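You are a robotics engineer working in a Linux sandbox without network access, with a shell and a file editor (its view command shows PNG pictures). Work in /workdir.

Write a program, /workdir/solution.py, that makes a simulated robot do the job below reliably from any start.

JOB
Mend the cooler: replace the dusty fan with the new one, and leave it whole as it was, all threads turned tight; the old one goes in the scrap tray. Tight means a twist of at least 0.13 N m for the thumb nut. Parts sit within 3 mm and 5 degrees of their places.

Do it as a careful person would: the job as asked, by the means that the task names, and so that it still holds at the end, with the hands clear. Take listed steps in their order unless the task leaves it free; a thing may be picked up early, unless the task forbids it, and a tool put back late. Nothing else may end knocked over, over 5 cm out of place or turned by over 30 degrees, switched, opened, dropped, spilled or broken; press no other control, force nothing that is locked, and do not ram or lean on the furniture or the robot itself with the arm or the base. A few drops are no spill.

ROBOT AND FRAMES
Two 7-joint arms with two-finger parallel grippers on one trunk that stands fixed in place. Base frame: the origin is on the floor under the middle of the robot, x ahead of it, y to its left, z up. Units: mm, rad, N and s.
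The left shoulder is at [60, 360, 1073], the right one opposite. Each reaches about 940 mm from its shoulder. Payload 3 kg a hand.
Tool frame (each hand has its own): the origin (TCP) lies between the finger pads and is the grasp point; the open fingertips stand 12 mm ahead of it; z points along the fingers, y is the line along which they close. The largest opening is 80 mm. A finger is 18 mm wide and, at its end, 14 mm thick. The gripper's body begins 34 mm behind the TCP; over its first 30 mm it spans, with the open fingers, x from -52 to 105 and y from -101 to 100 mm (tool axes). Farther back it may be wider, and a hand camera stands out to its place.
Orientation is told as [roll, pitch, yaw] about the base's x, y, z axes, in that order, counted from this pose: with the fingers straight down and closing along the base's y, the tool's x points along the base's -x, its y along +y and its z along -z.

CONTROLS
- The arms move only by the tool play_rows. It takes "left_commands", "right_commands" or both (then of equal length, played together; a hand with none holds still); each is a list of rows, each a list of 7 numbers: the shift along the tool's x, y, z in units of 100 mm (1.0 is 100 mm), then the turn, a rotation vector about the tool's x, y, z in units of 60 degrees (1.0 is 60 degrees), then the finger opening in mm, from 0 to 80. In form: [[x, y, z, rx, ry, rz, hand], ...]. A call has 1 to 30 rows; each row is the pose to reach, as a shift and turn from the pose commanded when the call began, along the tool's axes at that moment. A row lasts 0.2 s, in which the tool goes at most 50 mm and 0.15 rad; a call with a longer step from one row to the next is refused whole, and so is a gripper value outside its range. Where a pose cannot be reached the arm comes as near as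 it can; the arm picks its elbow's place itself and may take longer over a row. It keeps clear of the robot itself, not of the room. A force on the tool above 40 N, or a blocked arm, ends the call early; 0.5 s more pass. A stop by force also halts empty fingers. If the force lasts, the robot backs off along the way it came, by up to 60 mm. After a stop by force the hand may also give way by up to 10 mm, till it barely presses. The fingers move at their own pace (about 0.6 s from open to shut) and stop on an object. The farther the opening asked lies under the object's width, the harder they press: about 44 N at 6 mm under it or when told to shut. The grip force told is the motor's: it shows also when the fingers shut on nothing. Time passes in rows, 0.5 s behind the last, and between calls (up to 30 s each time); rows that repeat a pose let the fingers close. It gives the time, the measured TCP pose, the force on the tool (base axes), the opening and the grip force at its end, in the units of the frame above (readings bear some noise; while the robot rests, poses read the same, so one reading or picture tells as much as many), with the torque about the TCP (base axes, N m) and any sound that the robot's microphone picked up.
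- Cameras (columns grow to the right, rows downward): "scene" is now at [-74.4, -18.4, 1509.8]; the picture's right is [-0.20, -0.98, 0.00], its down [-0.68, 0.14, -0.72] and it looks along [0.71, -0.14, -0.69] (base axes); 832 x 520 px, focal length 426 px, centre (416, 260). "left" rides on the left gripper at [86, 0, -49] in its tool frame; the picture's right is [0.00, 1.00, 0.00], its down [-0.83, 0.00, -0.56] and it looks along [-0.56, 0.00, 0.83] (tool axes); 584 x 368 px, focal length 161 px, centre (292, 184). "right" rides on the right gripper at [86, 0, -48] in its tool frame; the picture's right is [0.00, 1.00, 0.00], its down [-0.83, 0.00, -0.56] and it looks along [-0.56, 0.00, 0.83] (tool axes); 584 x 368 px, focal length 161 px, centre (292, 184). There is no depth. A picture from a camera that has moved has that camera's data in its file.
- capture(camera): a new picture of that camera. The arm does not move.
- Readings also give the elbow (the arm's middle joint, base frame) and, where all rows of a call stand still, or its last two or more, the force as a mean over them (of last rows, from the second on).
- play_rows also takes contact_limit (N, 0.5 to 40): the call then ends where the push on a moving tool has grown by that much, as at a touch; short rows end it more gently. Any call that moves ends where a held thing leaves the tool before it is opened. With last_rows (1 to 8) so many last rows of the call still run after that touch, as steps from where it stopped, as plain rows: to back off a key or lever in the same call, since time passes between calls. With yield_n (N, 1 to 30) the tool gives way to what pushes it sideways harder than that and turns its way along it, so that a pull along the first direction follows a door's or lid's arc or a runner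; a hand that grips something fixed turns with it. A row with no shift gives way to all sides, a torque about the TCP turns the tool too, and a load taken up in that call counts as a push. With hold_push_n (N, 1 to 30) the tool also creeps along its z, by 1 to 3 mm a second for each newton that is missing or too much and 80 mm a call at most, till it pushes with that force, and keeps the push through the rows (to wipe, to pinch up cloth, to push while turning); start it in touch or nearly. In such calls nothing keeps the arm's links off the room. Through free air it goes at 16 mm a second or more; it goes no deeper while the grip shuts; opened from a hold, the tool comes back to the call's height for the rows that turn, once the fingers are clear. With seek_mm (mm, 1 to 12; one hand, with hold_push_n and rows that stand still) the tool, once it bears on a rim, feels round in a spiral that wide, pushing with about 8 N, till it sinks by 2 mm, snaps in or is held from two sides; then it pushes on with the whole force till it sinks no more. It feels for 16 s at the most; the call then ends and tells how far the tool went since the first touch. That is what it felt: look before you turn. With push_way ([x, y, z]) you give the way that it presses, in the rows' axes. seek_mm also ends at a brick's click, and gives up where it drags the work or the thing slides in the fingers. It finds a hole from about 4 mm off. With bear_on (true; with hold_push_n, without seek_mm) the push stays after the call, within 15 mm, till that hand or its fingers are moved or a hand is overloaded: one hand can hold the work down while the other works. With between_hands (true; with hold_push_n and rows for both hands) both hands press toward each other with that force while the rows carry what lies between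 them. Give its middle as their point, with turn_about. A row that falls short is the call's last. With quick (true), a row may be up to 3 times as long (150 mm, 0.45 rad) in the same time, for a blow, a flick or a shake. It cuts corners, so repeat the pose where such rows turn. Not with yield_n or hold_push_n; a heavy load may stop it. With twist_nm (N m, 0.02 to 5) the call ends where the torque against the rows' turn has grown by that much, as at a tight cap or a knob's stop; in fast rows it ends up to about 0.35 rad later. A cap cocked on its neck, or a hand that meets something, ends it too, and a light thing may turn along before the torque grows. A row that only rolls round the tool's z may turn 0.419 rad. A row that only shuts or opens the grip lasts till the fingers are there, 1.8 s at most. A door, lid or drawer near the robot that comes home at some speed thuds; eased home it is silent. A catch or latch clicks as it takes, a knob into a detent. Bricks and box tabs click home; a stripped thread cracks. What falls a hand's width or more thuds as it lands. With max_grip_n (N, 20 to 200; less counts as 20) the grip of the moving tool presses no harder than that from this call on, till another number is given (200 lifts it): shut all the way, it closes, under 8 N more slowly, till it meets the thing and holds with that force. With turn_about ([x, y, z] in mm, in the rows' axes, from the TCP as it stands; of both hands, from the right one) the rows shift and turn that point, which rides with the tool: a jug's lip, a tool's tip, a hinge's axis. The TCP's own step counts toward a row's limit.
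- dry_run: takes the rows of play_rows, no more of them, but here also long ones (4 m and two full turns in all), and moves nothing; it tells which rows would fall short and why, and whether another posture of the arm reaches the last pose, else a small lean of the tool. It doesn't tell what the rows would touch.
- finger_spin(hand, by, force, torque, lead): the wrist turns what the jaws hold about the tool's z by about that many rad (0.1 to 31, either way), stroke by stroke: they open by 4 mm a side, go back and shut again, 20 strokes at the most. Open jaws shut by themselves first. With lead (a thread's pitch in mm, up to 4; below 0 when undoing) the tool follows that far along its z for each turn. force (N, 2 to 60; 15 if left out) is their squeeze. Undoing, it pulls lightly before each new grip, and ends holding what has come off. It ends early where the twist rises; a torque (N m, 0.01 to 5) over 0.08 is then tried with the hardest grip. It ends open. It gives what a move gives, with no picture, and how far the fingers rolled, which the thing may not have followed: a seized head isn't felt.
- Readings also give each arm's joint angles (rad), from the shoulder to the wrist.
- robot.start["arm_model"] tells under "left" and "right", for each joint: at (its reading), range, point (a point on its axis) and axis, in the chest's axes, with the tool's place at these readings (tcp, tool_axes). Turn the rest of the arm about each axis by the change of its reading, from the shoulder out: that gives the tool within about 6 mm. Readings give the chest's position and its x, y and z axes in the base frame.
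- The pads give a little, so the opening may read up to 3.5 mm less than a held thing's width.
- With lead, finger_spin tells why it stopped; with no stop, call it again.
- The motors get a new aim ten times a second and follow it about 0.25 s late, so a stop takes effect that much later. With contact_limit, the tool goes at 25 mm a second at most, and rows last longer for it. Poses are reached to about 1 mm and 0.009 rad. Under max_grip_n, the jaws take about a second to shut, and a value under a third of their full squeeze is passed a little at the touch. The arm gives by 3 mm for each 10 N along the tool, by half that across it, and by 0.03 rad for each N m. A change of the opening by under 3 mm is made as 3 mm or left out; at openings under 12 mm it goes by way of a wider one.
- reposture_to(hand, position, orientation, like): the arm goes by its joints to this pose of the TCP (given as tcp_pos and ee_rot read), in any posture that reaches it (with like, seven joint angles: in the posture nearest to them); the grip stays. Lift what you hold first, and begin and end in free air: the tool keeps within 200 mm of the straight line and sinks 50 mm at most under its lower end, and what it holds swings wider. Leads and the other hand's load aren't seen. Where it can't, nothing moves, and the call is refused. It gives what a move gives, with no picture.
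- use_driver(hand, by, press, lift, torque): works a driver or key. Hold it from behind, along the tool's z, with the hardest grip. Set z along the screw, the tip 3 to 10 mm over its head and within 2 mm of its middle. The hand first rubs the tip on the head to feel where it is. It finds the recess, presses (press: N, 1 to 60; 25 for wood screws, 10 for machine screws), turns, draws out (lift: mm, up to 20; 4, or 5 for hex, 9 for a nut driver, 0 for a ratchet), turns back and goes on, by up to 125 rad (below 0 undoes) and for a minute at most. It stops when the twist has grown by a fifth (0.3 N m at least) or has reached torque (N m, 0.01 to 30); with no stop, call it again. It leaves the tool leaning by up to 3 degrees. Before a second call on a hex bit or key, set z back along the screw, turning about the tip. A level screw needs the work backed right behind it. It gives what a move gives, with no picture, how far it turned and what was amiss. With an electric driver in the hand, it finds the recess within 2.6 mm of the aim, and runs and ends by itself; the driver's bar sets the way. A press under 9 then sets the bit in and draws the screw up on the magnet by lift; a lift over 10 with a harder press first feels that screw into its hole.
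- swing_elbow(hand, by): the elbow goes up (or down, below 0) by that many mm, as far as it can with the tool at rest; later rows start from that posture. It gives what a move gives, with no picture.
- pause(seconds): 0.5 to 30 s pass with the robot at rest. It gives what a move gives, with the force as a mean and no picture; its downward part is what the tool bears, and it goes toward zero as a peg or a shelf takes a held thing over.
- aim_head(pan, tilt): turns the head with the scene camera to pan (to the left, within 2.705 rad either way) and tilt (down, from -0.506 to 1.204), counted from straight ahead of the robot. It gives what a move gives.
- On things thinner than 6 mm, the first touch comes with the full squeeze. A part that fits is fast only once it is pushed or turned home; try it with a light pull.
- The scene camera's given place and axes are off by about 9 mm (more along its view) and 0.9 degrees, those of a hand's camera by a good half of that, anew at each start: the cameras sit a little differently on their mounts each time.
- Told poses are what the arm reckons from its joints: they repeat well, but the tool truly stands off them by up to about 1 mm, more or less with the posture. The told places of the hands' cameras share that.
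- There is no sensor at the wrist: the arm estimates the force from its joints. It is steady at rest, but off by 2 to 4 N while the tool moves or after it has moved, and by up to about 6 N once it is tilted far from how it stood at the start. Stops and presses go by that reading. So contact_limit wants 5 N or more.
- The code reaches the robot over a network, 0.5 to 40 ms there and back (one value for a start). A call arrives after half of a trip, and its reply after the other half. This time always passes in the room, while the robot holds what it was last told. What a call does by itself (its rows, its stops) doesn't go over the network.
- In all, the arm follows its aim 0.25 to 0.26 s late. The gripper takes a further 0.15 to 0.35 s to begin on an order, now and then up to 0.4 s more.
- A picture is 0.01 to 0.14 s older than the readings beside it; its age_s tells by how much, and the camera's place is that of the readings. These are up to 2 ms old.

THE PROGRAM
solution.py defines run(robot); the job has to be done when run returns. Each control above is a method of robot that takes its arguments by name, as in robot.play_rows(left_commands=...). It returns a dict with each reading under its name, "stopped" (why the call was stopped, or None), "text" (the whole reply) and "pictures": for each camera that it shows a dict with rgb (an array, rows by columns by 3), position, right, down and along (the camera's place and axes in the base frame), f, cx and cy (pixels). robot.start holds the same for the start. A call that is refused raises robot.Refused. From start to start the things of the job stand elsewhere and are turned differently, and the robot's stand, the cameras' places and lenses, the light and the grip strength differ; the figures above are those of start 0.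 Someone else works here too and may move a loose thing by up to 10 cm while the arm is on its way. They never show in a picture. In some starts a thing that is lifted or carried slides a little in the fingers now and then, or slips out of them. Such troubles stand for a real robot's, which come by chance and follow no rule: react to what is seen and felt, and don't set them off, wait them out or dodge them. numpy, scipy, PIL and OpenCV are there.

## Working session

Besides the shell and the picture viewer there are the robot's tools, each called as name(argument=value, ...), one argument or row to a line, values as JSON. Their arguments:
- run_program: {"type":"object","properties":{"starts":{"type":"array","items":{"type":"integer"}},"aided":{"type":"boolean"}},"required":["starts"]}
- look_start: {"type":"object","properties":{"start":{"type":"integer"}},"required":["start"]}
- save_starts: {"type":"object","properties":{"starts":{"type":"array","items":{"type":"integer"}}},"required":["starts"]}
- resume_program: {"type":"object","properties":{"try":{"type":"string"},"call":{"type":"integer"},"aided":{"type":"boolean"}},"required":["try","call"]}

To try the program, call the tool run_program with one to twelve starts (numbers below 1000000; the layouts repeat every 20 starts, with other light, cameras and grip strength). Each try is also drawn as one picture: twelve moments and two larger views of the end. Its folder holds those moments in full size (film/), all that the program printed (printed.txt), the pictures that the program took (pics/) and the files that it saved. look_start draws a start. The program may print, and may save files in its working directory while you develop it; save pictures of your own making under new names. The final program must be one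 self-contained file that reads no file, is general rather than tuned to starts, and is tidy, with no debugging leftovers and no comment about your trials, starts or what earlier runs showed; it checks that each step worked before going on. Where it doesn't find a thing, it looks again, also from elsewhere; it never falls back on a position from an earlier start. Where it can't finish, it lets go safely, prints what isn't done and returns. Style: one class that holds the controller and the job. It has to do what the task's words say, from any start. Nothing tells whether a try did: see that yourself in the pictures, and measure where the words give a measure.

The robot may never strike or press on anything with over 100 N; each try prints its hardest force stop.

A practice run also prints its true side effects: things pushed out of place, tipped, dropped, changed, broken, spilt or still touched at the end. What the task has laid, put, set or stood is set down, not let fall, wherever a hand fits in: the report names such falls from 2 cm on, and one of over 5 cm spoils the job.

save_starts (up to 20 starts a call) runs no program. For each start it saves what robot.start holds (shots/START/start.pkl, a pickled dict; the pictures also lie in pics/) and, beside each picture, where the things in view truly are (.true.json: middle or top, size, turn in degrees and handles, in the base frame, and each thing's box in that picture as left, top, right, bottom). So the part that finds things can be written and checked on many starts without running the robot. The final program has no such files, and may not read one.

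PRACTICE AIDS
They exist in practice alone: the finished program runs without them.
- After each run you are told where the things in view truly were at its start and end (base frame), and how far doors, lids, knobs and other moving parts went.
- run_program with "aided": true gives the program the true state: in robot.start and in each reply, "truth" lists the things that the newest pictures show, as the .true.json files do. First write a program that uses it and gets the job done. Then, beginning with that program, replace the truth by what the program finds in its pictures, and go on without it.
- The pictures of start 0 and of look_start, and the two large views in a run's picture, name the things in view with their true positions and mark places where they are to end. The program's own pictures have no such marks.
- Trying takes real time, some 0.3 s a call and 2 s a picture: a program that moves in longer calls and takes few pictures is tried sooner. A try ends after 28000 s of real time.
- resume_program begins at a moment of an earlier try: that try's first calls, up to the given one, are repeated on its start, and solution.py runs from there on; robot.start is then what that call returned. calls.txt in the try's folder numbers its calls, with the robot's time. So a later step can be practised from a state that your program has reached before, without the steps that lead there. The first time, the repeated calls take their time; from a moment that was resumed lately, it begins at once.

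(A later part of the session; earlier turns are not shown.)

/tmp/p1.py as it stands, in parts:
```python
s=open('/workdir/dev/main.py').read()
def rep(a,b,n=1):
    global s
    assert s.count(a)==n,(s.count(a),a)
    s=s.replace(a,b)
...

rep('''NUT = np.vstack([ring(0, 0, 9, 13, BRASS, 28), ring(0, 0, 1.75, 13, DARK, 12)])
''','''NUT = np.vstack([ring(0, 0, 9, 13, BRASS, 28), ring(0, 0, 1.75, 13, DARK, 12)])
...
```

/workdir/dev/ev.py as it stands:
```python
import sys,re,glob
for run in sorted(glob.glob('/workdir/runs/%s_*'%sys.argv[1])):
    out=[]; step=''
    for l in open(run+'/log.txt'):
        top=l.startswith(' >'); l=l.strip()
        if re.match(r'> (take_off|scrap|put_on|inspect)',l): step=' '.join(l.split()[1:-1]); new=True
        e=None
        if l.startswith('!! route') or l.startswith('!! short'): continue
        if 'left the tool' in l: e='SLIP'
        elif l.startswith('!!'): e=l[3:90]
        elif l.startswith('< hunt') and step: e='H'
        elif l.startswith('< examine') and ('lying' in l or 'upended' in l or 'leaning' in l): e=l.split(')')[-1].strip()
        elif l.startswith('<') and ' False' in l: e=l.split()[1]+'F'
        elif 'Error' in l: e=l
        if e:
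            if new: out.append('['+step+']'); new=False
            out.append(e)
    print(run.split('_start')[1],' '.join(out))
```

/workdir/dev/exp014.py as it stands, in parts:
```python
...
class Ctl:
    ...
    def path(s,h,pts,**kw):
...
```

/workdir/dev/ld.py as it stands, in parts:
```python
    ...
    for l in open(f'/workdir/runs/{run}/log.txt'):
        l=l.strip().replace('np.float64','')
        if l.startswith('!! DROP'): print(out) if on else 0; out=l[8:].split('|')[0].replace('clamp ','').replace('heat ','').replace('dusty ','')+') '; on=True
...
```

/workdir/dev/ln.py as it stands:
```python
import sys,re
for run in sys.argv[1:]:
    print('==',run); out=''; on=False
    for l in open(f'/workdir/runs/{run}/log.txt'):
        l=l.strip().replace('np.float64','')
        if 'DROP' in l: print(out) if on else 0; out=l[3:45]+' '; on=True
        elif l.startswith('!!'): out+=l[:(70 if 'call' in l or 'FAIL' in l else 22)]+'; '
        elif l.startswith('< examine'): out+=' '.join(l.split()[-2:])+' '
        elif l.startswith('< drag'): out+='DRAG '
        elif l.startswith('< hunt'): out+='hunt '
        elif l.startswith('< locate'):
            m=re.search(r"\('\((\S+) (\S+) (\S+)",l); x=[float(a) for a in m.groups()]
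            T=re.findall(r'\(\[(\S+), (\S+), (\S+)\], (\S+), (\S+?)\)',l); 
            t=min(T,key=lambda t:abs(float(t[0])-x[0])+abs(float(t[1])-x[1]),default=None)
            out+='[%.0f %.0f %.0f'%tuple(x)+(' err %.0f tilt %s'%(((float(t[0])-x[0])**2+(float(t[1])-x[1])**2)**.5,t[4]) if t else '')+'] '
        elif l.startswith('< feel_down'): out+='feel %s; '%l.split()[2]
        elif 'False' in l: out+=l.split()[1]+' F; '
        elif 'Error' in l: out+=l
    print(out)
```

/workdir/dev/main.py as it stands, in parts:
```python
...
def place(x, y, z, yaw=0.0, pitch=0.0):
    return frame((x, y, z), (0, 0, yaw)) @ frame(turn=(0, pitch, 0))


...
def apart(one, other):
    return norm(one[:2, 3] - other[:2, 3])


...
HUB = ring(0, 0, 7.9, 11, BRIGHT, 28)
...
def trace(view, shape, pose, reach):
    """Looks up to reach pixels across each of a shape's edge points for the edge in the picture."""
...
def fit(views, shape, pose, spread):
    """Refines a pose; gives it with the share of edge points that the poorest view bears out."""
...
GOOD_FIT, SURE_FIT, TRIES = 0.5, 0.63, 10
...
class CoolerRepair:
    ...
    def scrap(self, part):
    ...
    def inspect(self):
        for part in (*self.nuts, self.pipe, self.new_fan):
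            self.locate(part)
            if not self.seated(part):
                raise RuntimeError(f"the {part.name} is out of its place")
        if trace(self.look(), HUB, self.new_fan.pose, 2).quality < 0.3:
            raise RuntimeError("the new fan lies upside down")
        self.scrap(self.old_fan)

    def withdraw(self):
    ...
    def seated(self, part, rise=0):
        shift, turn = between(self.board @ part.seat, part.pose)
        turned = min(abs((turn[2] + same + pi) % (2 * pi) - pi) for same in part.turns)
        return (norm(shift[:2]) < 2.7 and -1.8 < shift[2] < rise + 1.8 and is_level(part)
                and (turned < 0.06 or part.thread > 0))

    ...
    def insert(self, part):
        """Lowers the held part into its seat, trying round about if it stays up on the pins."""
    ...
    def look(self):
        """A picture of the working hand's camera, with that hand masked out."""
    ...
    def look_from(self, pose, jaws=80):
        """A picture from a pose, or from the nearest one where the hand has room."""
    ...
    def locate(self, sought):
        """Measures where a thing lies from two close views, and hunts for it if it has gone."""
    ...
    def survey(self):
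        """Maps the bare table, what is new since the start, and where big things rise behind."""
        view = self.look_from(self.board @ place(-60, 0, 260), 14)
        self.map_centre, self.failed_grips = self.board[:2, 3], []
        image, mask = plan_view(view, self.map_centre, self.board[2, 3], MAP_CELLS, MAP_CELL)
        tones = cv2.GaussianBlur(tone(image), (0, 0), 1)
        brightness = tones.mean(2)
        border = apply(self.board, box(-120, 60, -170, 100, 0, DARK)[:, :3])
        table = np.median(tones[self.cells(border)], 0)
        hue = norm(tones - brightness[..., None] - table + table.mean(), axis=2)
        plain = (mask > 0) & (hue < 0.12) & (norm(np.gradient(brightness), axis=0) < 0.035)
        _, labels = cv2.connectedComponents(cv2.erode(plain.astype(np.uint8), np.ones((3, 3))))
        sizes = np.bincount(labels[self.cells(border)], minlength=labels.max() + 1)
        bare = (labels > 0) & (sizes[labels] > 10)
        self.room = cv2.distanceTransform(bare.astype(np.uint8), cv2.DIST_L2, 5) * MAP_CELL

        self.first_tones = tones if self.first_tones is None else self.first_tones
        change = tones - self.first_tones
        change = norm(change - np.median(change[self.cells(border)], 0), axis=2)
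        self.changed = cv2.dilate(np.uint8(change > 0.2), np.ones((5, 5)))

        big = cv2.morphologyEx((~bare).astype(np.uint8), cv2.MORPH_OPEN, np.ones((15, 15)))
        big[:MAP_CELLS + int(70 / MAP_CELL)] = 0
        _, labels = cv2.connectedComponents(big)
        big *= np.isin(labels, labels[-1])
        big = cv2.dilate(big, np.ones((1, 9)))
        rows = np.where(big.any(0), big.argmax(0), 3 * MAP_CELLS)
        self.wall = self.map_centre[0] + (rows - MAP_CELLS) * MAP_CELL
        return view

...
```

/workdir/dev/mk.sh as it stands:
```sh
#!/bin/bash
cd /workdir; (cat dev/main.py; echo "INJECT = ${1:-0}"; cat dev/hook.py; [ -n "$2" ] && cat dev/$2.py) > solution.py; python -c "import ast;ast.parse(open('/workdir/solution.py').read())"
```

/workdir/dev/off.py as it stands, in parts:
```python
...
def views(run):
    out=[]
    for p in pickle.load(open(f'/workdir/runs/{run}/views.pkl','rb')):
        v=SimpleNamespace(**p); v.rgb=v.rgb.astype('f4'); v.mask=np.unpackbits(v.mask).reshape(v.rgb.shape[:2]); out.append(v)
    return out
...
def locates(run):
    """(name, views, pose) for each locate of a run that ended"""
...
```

```bash
cd /workdir; grep -v " fit \[" runs/037_start141/log.txt | grep -B22 -A5 "> hunt dusty" | cut -c1-170; python - <<'EOF'
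import re,glob
qs={}
for r in glob.glob('/workdir/runs/03[267]_*'):
    t=open(r+'/log.txt').read()
    if '> inspect' not in t: continue
    t=t.split('> inspect')[1]
    for blk in t.split('> locate ')[1:]:
        name=blk.split(' t=')[0]; q=[float(x) for x in re.findall(r' q (\d\.\d+)',blk)]
        qs.setdefault(name,[]).append(max(q[:2]))
for k,v in qs.items(): print(k,sorted(v)[:8])
EOF
```

```text
       > feel_down (-153.3 -126.0 21.0 | 0.0 0.0 89.9) 8 t=407
       < feel_down -0.44 ('(-153.4 -126.6 20.6 | 0.0 -0.1 89.9)', [0.3, 0.8, -0.5], 8.3)
     < set_down True 
   > locate heat pipe t=413
   < locate  ('(-181.0 -100.0 -1.9 | -1.3 -0.1 -0.1)', [([-172.9, -153.3, 6.7], 0.0, 1)])
 > scrap dusty fan t=417
   > locate scrap tray t=422
   < locate  ('(7.4 -267.8 -0.0 | 0.1 0.4 0.3)', [([7.1, -267.3, 9.7], 0.0, 0)])
   > locate dusty fan t=427
   < locate  ('(-36.5 -93.8 13.9 | 0.0 -0.2 -0.2)', [([-35.9, -94.3, 18.7], 0.0, 0)])
   > pick dusty fan t=432
     > reach_for dusty fan -0.00 t=432
     < reach_for True ('right', '(-28.6 -94.4 28.2 | -0.1 -0.5 -0.0)')
     shut 54 52.9
   < pick True 
   > set_down dusty fan (7.4 -267.8 4.0 | 0.1 0.4 0.3) t=441
     > feel_down (15.5 -267.8 18.9 | 0.1 0.4 0.3) 8 t=445
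     < feel_down -0.64 ('(15.9 -268.1 18.3 | -0.0 -0.2 0.5)', [0.6, -0.4, 0.6], 52.9)
   < set_down True 
   > locate scrap tray t=450
   < locate  ('(7.3 -267.8 -0.1 | 0.2 0.5 0.2)', [([7.1, -267.3, 9.7], 0.0, 0)])
   > locate dusty fan t=454
     > hunt dusty fan view [0] t=458
     < hunt  ('(25.5 -242.3 0.3 | -0.1 -0.4 3.1)', [([23.1, -241.3, 8.7], 3.0, 0)])
   < locate  ('(23.1 -241.5 4.0 | 0.0 -0.2 2.8)', [([23.1, -241.3, 8.7], 3.0, 0)])
 > put_on new fan t=468
   > locate new fan t=472
     swing (-81, -234.9) -> (-4, -183.0) None tcp moved [ 2.1  0.8 -0.8] dt 1.5
left thumb nut [0.88, 0.9, 0.9, 0.9, 0.9, 0.9, 0.93, 0.93]
right thumb nut [0.85, 0.88, 0.9, 0.9, 0.9, 0.93, 0.93, 0.93]
heat pipe [0.7, 0.71, 0.73, 0.73, 0.73, 0.74, 0.76, 0.76]
new fan [0.59, 0.61, 0.63, 0.64, 0.64, 0.64, 0.64, 0.64]
scrap tray [0.76, 0.78, 0.8, 0.81, 0.81, 0.81, 0.82, 0.82]
dusty fan [0.84, 0.88, 0.91, 0.92, 0.93, 0.94, 0.94, 0.96]
```

```bash
cd /workdir; cat > /tmp/a15.py <<'EOF'
import sys; sys.path.insert(0,'/workdir/dev')
from off import *
out=[]
for r in sorted(glob.glob('/workdir/runs/03[267]_*')):
    run=r.split('/')[-1]
    if '> inspect' not in open(r+'/log.txt').read(): continue
    L=[l for l in locates(run) if l.name=='new fan']; l=L[-1]; seat=l.B@place(-36,-94,14)
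    p,q=fit(l.views[1:],HUB,seat,(2,2,0.01,1e-4,1e-4,1e-4))
    # control: the empty seat and the old fan
    O=[x for x in locates(run) if x.name=='dusty fan'][0]
    p2,q2=fit(O.views[1:],HUB,seat,(2,2,0.01,1e-4,1e-4,1e-4))
    out.append((round(q,2),round(apart(p,seat),1),round(q2,2)))
print(sorted(out))
EOF
python /tmp/a15.py | sed 's/np.float64//g; s/[()]//g'
```

```text
[1.0, 0.1, 0.36, 1.0, 0.1, 0.39, 1.0, 0.2, 0.36, 1.0, 0.2, 0.36, 1.0, 0.2, 0.43, 1.0, 0.2, 0.43, 1.0, 0.3, 0.29, 1.0, 0.3, 0.32, 1.0, 0.3, 0.43, 1.0, 0.3, 0.46, 1.0, 0.4, 0.32, 1.0, 0.4, 0.36, 1.0, 0.4, 0.39, 1.0, 0.4, 0.39, 1.0, 0.4, 0.39, 1.0, 0.4, 0.43, 1.0, 0.4, 0.43, 1.0, 0.4, 0.43, 1.0, 0.4, 0.46, 1.0, 0.4, 0.46, 1.0, 0.5, 0.32, 1.0, 0.5, 0.36, 1.0, 0.5, 0.36, 1.0, 0.5, 0.39, 1.0, 0.5, 0.39, 1.0, 0.5, 0.43, 1.0, 0.5, 0.43, 1.0, 0.5, 0.43, 1.0, 0.6, 0.36, 1.0, 0.6, 0.39, 1.0, 0.7, 0.36, 1.0, 0.7, 0.39, 1.0, 0.7, 0.46, 1.0, 0.8, 0.39, 1.0, 0.8, 0.46]
```

```bash
cd /workdir; cat > /tmp/p13.py <<'EOF'
exec(open('/tmp/p1.py').read().split("rep('''NUT =")[0])
rep('''        for part in (*self.nuts, self.pipe, self.new_fan):
            self.locate(part)
            if not self.seated(part):
                raise RuntimeError(f"the {part.name} is out of its place")
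        if trace(self.look(), HUB, self.new_fan.pose, 2).quality < 0.3:
            raise RuntimeError("the new fan lies upside down")
        self.scrap(self.old_fan)
''','''        """Looks everything over; the fan is told by its hub, as the pipe hides part of its case."""
        for part in (*self.nuts, self.pipe):
            self.locate(part)
            if not self.seated(part):
                raise RuntimeError(f"the {part.name} is out of its place")
        seat = self.board @ self.new_fan.seat
        hub, quality = fit([self.look_from(seat @ place(8, 0, 45))], HUB, seat,
                           (2, 2, 0.01, 1e-4, 1e-4, 1e-4))
        if quality < SURE_FIT or apart(hub, seat) > 2.7:
            raise RuntimeError("the new fan's hub does not show in its place")
        self.scrap(self.old_fan)
''')
open('/workdir/dev/main.py','w').write(s)
EOF
python /tmp/p13.py; awk 'length>100{print FILENAME": "FNR}' dev/main.py; cp dev/main.py dev/main_038.py; dev/mk.sh 0 test_nut
```

```text
(no output)
```

run_program(
  starts=[0,4,18],
  aided=true,
)

```text
start 0: the program ran to its end; ended at 292 s after 166 calls; force stops 0; side effects: none; picture: runs/038_start0/film.png
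truly, at the start (base frame, mm): new fan middle [717.0, 61.0, 746.0], turned 139.0 degrees; copper heat pipe middle [798.0, -131.0, 762.0], turned -90.0 degrees; clamp bar middle [790.0, -78.0, 777.0], turned -90.0 degrees; thumb nut middle [790.0, -48.0, 781.0], turned -90.0 degrees; thumb nut middle [790.0, -108.0, 781.0], turned -90.0 degrees; dusty fan middle [754.0, -172.0, 760.0], turned -90.0 degrees; scrap tray top [797.0, -345.0, 744.0], turned -90.0 degrees; rubber foot middle [657.0, 265.0, 746.0], turned -95.0 degrees; rubber foot middle [717.0, 265.0, 746.0], turned -81.0 degrees; plug block middle [787.0, 265.0, 750.0], turned -82.0 degrees; scrap tray middle [797.0, -345.0, 751.0], turned -90.0 degrees; battery cover middle [737.0, 345.0, 750.0], turned 2.0 degrees; battery cell middle [645.0, 450.0, 753.0], turned -180.0 degrees
truly, at the end (base frame, mm): new fan middle [717.0, 61.0, 746.0], turned 139.0 degrees; copper heat pipe middle [798.0, -131.0, 762.0], turned -90.0 degrees; clamp bar middle [790.0, -78.0, 777.0], turned -90.0 degrees; thumb nut middle [1016.0, 124.0, 749.0], turned 27.0 degrees; thumb nut middle [790.0, -108.0, 781.0], turned -90.0 degrees; dusty fan middle [754.0, -172.0, 760.0], turned -90.0 degrees; scrap tray top [797.0, -345.0, 744.0], turned -90.0 degrees; battery cell middle [645.0, 450.0, 753.0], turned -180.0 degrees; scrap tray middle [797.0, -345.0, 751.0], turned -90.0 degrees; rubber foot middle [657.0, 265.0, 746.0], turned -95.0 degrees; cell holder middle [653.0, 550.0, 745.0], turned -90.0 degrees

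start 4: the program ran to its end; ended at 823 s after 620 calls; force stops 0; side effects: none; picture: runs/038_start4/film.png
truly, at the start (base frame, mm): new fan middle [542.0, 84.0, 746.0], turned 156.0 degrees; copper heat pipe middle [548.0, -131.0, 762.0], turned -90.0 degrees; clamp bar middle [540.0, -78.0, 777.0], turned -90.0 degrees; thumb nut middle [540.0, -48.0, 781.0], turned -90.0 degrees; thumb nut middle [540.0, -108.0, 781.0], turned -90.0 degrees; dusty fan middle [504.0, -172.0, 760.0], turned -90.0 degrees; scrap tray top [547.0, -345.0, 744.0], turned -90.0 degrees; plug block middle [537.0, 265.0, 750.0], turned -82.0 degrees; rubber foot middle [467.0, 265.0, 746.0], turned -81.0 degrees; rubber foot middle [407.0, 265.0, 746.0], turned -95.0 degrees; battery cover middle [487.0, 345.0, 750.0], turned 2.0 degrees; scrap tray middle [547.0, -345.0, 751.0], turned -90.0 degrees; battery cell middle [395.0, 450.0, 753.0], turned 180.0 degrees; leaflet middle [819.0, -125.0, 873.0], turned -84.0 degrees
truly, at the end (base frame, mm): new fan middle [543.0, 84.0, 746.0], turned 157.0 degrees; copper heat pipe middle [549.0, -131.0, 762.0], turned -90.0 degrees; clamp bar middle [540.0, -78.0, 777.0], turned -90.0 degrees; thumb nut middle [595.0, 157.0, 746.0], turned 24.0 degrees; thumb nut middle [540.0, -108.0, 781.0], turned -90.0 degrees; dusty fan middle [505.0, -172.0, 760.0], turned -90.0 degrees; scrap tray top [547.0, -345.0, 744.0], turned -90.0 degrees; scrap tray middle [547.0, -345.0, 751.0], turned -90.0 degrees; battery cell middle [395.0, 450.0, 753.0], turned 180.0 degrees; battery cover middle [487.0, 345.0, 750.0], turned 2.0 degrees; rubber foot middle [407.0, 265.0, 746.0], turned -95.0 degrees; protection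 board middle [442.0, 550.0, 753.0], turned -90.0 degrees; rubber foot middle [467.0, 265.0, 746.0], turned -81.0 degrees; cell holder middle [403.0, 550.0, 745.0], turned -90.0 degrees; plug block middle [537.0, 265.0, 750.0], turned -82.0 degrees; leaflet middle [819.0, -125.0, 873.0], turned -84.0 degrees

start 18: the program ran to its end; ended at 1043 s after 788 calls; force stops 0; side effects: none; picture: runs/038_start18/film.png
truly, at the start (base frame, mm): new fan middle [525.0, 8.0, 746.0], turned -138.0 degrees; copper heat pipe middle [548.0, -181.0, 762.0], turned -90.0 degrees; clamp bar middle [540.0, -128.0, 777.0], turned -90.0 degrees; thumb nut middle [540.0, -98.0, 781.0], turned -90.0 degrees; thumb nut middle [540.0, -158.0, 781.0], turned -90.0 degrees; dusty fan middle [504.0, -222.0, 760.0], turned -90.0 degrees; scrap tray top [547.0, -395.0, 744.0], turned -90.0 degrees; scrap tray middle [547.0, -395.0, 751.0], turned -90.0 degrees; rubber foot middle [407.0, 215.0, 746.0], turned -95.0 degrees; rubber foot middle [467.0, 215.0, 746.0], turned -81.0 degrees; plug block middle [537.0, 215.0, 750.0], turned -82.0 degrees; battery cover middle [487.0, 295.0, 750.0], turned 2.0 degrees
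truly, at the end (base frame, mm): new fan middle [526.0, 11.0, 746.0], turned -138.0 degrees; copper heat pipe middle [549.0, -181.0, 762.0], turned -90.0 degrees; clamp bar middle [540.0, -128.0, 777.0], turned -90.0 degrees; thumb nut middle [461.0, 98.0, 746.0], turned -15.0 degrees; thumb nut middle [540.0, -158.0, 781.0], turned -90.0 degrees; dusty fan middle [504.0, -222.0, 760.0], turned -90.0 degrees; scrap tray top [547.0, -395.0, 744.0], turned -90.0 degrees; scrap tray middle [547.0, -395.0, 751.0], turned -90.0 degrees; battery cell middle [395.0, 400.0, 753.0], turned -180.0 degrees; protection board middle [442.0, 500.0, 753.0], turned -90.0 degrees; cell holder middle [403.0, 500.0, 745.0], turned -90.0 degrees; battery cover middle [487.0, 295.0, 750.0], turned 2.0 degrees; rubber foot middle [407.0, 215.0, 746.0], turned -95.0 degrees; rubber foot middle [467.0, 215.0, 746.0], turned -81.0 degrees; plug block middle [537.0, 215.0, 750.0], turned -82.0 degrees; leaflet middle [840.0, -147.0, 873.0], turned -98.0 degrees
```

```bash
cd /workdir; for r in $(ls runs | grep ^038_); do python dev/ln.py $r | cut -c1-220; done
```

```text
== 038_start0
DROP 0 (-10.6 99.7 44.3 | -0.0 48.2 131.1) !! short 114 (-20.6 69; !! short 116 (-20.6 69; !! short 118 (-30.6 89; !! short 120 (-30.6 89; 0.00 up !! short 122 (-50.0 12; !! short 124 (-50.0 12; hunt 0.00 up !! FAIL the 
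== 038_start18
DROP 0 (-45.3 113.2 47.5 | 0.0 52.5 154.2) 0.12 up hunt 0.93 upended [-68 93 -1 err 0 tilt 180] feel 0.60; 0.76 lying [-84 210 0 err 2 tilt 90] feel -1.20; 0.97 up [-79 216 -1 err 1 tilt 0] !! STANDS after 2; 0.93 up [-7
DROP 1 (-21.0 -43.0 63.0 | 0.0 0.0 5.7) 1.00 up [-21 -42 14 err 1 tilt 0] reach_for F; pick F; 1.00 up [-21 -42 14 err 1 tilt 0] !! short 219 (-21.4 -4; !! short 220 (-20.9 -4; pick F; 1.00 up [-19 -37 14 err 1 tilt 0] r
DROP 2 (30.6 109.7 38.9 | 0.0 53.6 117.6) 0.90 up 0.97 up [39 96 -1 err 1 tilt 0] !! STANDS after 0; 0.95 up [39 96 -1 err 1 tilt 0] 
DROP 3 (9.7 42.6 66.4 | -0.0 46.4 57.6) 0.28 up hunt 0.78 lying [71 128 -0 err 2 tilt 90] feel -0.80; 0.76 lying [70 208 -1 err 1 tilt 90] feel -1.90; 0.97 up [39 207 -1 err 1 tilt 0] !! STANDS after 2; 0.97 up [39 206 -
DROP 4 (-44.1 123.1 47.1 | 0.0 44.8 103.5) 0.10 up hunt 0.74 lying [-68 154 -1 err 1 tilt 90] feel -1.20; 0.93 up [-80 217 -0 err 0 tilt 0] !! STANDS after 1; 0.95 up [-80 217 -0 err 0 tilt 0] 
DROP 5 (-32.1 -16.4 65.7 | -0.0 47.7 71.5) 0.20 up hunt 0.74 lying [-109 -94 -0 err 2 tilt 90] feel -0.00; 0.80 lying [-154 -89 -0 err 1 tilt 90] feel -2.30; 0.85 up [-10 217 -0 err 1 tilt 0] !! STANDS after 2; 1.00 up [
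DROP 6 (-27.0 85.7 40.9 | 0.0 43.1 145.6) 0.69 lying 0.78 lying [-3 78 -1 err 1 tilt 90] feel -2.50; 0.95 up [-80 217 -0 err 0 tilt 0] !! STANDS after 1; 0.93 up [-80 217 -0 err 0 tilt 0] 
DROP 7 (-9.3 14.5 63.1 | 0.0 46.8 125.4) 0.20 up hunt 0.93 leaning 0.95 leaning [-60 30 15 err 1 tilt 161] feel 0.80; 1.00 upended [-130 131 -1 err 0 tilt 180] feel -0.40; 0.78 lying [-11 219 -0 err 1 tilt 90] feel -1.40
DROP 8 (21.3 129.6 43.8 | -0.0 52.8 89.2) 0.10 up hunt 0.51 leaning [170 54 -5 err 5 tilt 90] !! route back 0 depth ; !! route back 0 depth ; feel -5.20; 0.69 lying [99 146 0 err 2 tilt 90] feel -1.00; 0.97 up [-79 225 0
== 038_start4
DROP 0 (31.6 123.7 45.0 | 0.0 53.4 84.8) 0.90 up 0.95 up [29 108 -0 err 1 tilt 0] !! STANDS after 0; 0.90 up [29 108 0 err 1 tilt 0] 
DROP 1 (-21.0 -43.0 63.0 | 0.0 0.0 5.7) 1.00 up [-20 -44 14 err 0 tilt 0] reach_for F; pick F; 1.00 up [-20 -43 14 err 0 tilt 0] reach_for F; feel -0.24; !! short 173 (-48.0 -4; DRAG pick F; 0.97 up [-47 -44 14 err 0 til
DROP 2 (-37.6 93.9 34.9 | 0.0 52.4 118.5) 0.90 up 0.90 up [-29 88 -0 err 1 tilt 0] !! STANDS after 0; 0.95 up [-29 88 -0 err 0 tilt 0] 
DROP 3 (-61.7 -31.0 65.2 | -0.0 53.1 90.7) 0.23 up hunt 0.95 upended [-134 -76 -0 err 1 tilt 180] feel 0.68; 0.71 lying [-87 200 -1 err 2 tilt 90] feel -1.72; 0.90 up 0.90 up [-75 218 -0 err 0 tilt 0] !! STANDS after 2; 
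DROP 4 (7.2 120.0 39.0 | -0.0 51.2 131.9) 0.93 up 0.88 up [17 109 -0 err 0 tilt 0] !! STANDS after 0; 0.90 up [17 109 -0 err 0 tilt 0] 
DROP 5 (-5.4 32.8 63.6 | 0.0 49.7 91.4) 0.15 up hunt 0.72 lying [-37 4 15 err 2 tilt 90] feel 0.58; 0.69 lying 0.72 lying [-120 148 -0 err 2 tilt 90] feel -0.62; 0.95 up [-90 207 -0 err 0 tilt 0] !! STANDS after 2; 0.90 
DROP 6 (-58.2 104.7 33.8 | -0.0 48.1 94.0) 0.95 up 0.93 up [-56 91 -0 err 0 tilt 0] !! STANDS after 0; 0.90 up [-56 90 0 err 1 tilt 0] 
DROP 7 (-8.3 7.8 65.0 | -0.0 46.3 70.5) 0.33 up hunt 0.63 lying [-28 -21 15 err 2 tilt 90] feel 1.38; 0.69 lying [-152 120 -1 err 1 tilt 90] feel -1.42; 0.93 up [-90 207 -1 err 1 tilt 0] !! STANDS after 2; 0.90 up [-90 2
DROP 8 (38.6 122.2 34.0 | -0.0 48.1 120.2) 0.10 up hunt 0.74 lying [54 98 -0 err 2 tilt 90] feel -1.22; 0.93 up [55 235 -0 err 1 tilt 0] !! STANDS after 1; 
```

```bash
cd /workdir; for n in 032 029 028 021; do echo "== $n"; python dev/ev.py $n | cut -c1-150; done; grep -h "check_slide  held" runs/03[67]_*/log.txt | awk '{print $5}' | sort -n | uniq -c | tr '\n' ' '
```

```text
== 032
102 
103 
104 [scrap dusty fan] H
105 
106 
108 
109 [take_off clamp bar] check_holdF pickF [scrap dusty fan] SLIP set_downF H
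112 [take_off clamp bar] check_holdF pickF [put_on new fan] SLIP insertF
113 [put_on new fan] H
115 [put_on new fan] H
116 
119 
== 029
1 [take_off right thumb nut] DROP clamp bar (-42.5 -10.3 53.0 | -0.0 0.0 0.0) LANDED clamp bar [([-53.3, -8.9, 18.4], -9.0, 117)] check_holdF pickF H 
10 [take_off right thumb nut] DROP clamp bar (-49.6 -11.9 45.0 | 0.0 0.0 0.0) LANDED clamp bar [([-45.2, -19.8, 20.1], 82.0, 120)] H reach_forF pickF 
11 [take_off right thumb nut] DROP clamp bar (-56.7 -13.6 37.0 | 0.0 0.0 0.0) LANDED clamp bar [([-47.3, -12.4, 23.8], 6.0, 3)] H DROP clamp bar (-88.
14 [take_off right thumb nut] DROP clamp bar (-85.0 -20.3 37.0 | 0.1 0.0 0.0) LANDED clamp bar [([-57.0, -16.9, 20.4], -9.0, 108)] H H H H H H H H FAI
18 [take_off right thumb nut] DROP clamp bar (-56.8 -13.4 37.0 | 0.1 0.0 -0.0) LANDED clamp bar [([-32.7, -11.7, 20.0], -17.0, 0)] H DROP clamp bar (-
4 [take_off right thumb nut] DROP clamp bar (-42.6 -10.5 53.0 | 0.0 0.0 0.0) LANDED clamp bar [([-26.8, -6.8, 20.1], 0.0, 0)] H DROP clamp bar (-84.1 
5 [take_off right thumb nut] DROP clamp bar (-49.6 -12.2 45.0 | 0.0 0.0 -0.0) LANDED clamp bar [([-39.9, -7.3, 21.5], 0.0, 0)] H DROP clamp bar (-66.0
7 [take_off right thumb nut] check_holdF pickF DROP clamp bar (-70.4 -17.5 37.0 | 0.0 0.0 -0.2) LANDED clamp bar [([-55.1, -11.2, 22.9], -1.0, 3)] H D
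== 028
0 [put_on heat pipe] call 287 stopped in row 1 (right hand): the force on the tool passed its limit at 40 N  [put_on right thumb nut] H
12 
16 [put_on heat pipe] H H
17 [take_off heat pipe] SLIP set_downF H
18 
19 [put_on new fan] pickF H
2 [take_off clamp bar] check_holdF pickF [put_on right thumb nut] H H
3 
39 [take_off heat pipe] SLIP set_downF [put_on new fan] pickF pickF pickF pickF pickF pickF pickF pickF H SLIP insertF H H
6 [put_on new fan] H [put_on right thumb nut] H
8 
9 [put_on heat pipe] reach_forF pickF
== 021
20 
22 [put_on heat pipe] H H
24 
25 [put_on right thumb nut] H H
27 [take_off clamp bar] check_holdF pickF [put_on heat pipe] H SLIP insertF [put_on right thumb nut] insertF set_downF SLIP set_downF [put_on left thu
29 
30 
31 [take_off right thumb nut] SLIP set_downF H [take_off heat pipe] SLIP set_downF
32 [put_on right thumb nut] pickF H
34 [take_off clamp bar] SLIP set_downF H
35 [scrap dusty fan] H
39 [scrap dusty fan] H [put_on new fan] H
      1 13.5       1 13.6       2 13.8       5 13.9       4 14.0       6 14.1       5 14.2       6 14.3       4 14.4       4 14.5       4 14.6       6 14.7       3 14.8       2 14.9       3 15.0       1 15.1       2 15.2       3 15.3       2 15.4       1 15.5       1 15.9       1 16.6       1 16.8       1 16.9       1 17.2       6 17.3       2 17.4       2 17.5       1 17.6       3 17.7       1 17.8       1 17.9       1 18.0       2 18.1       1 18.2       1 18.3       1 18.7       1 20.5       1 20.6       2 20.7       3 20.8       4 20.9       4 21.0       5 21.1       2 21.2       1 21.4       1 21.5       2 21.6       1 25.6 
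```

```bash
cd /workdir; cat > /tmp/p14.py <<'EOF'
exec(open('/tmp/p1.py').read().split("rep('''NUT =")[0])
rep('''"""Maps the bare table, what is new since the start, and where big things rise behind."""''',
    '''"""Maps the bare table, what has changed on it, and where big things rise behind."""''')
open('/workdir/dev/main.py','w').write(s)
EOF
python /tmp/p14.py; cp dev/main.py solution.py; cp dev/main.py dev/main_039.py; python -c "import ast;ast.parse(open('solution.py').read())"; grep -nE "open\(|pickle|truth|TEST|INJECT" solution.py; grep -n "#" solution.py | grep -v "# ---" | cut -c1-130; md5sum solution.py
```

```text
58:# A shape has one row for each edge point: x, y, z, the outward normal, the height of the wall
59:# under the edge, and a tint: weights on the log of r, g and b that score higher inside than out.
98:LYING_NUT = np.vstack([line(edge, z, BRASS, gap=1) for edge, z in (  # from above, collar at +x
210:    # Blur mixes colours linearly, so the edge's exact place is taken from the plain colours.
302:        seat_gap=80,  # the jaws' opening where it sits on the board
303:        catch=0,      # how high it stays when it misses its pins or studs
304:        play=1,       # how far off it may be lowered onto them
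305:        thread=0,     # how high it stands at the start of its thread
306:        likenesses=(0,),  # the turns in which it looks much the same from afar
330:# A tumbled part is taken by its main grip and set down with the hand as in TIPPING: it then topples
331:# from its head onto its side, or from its side onto its foot. Its other grips only move it.
348:# What stands fixed on the table, as low corner, high corner and height in the board's frame: the
349:# base plate, the circuit board, its memory slot, its ports, the fan's pins and the studs.
361:DOWN = np.diag([-1.0, 1, -1, 1])  # from a hand's pose to the robot's tool frame, and back
855:            # The studs fill the bar's holes, and without these its height can't be told.
921:            # Any straight edge looks much like the bar, so it is sought where something is new.
e637624cf9f611461fba90a5a1d3a48b  solution.py
```

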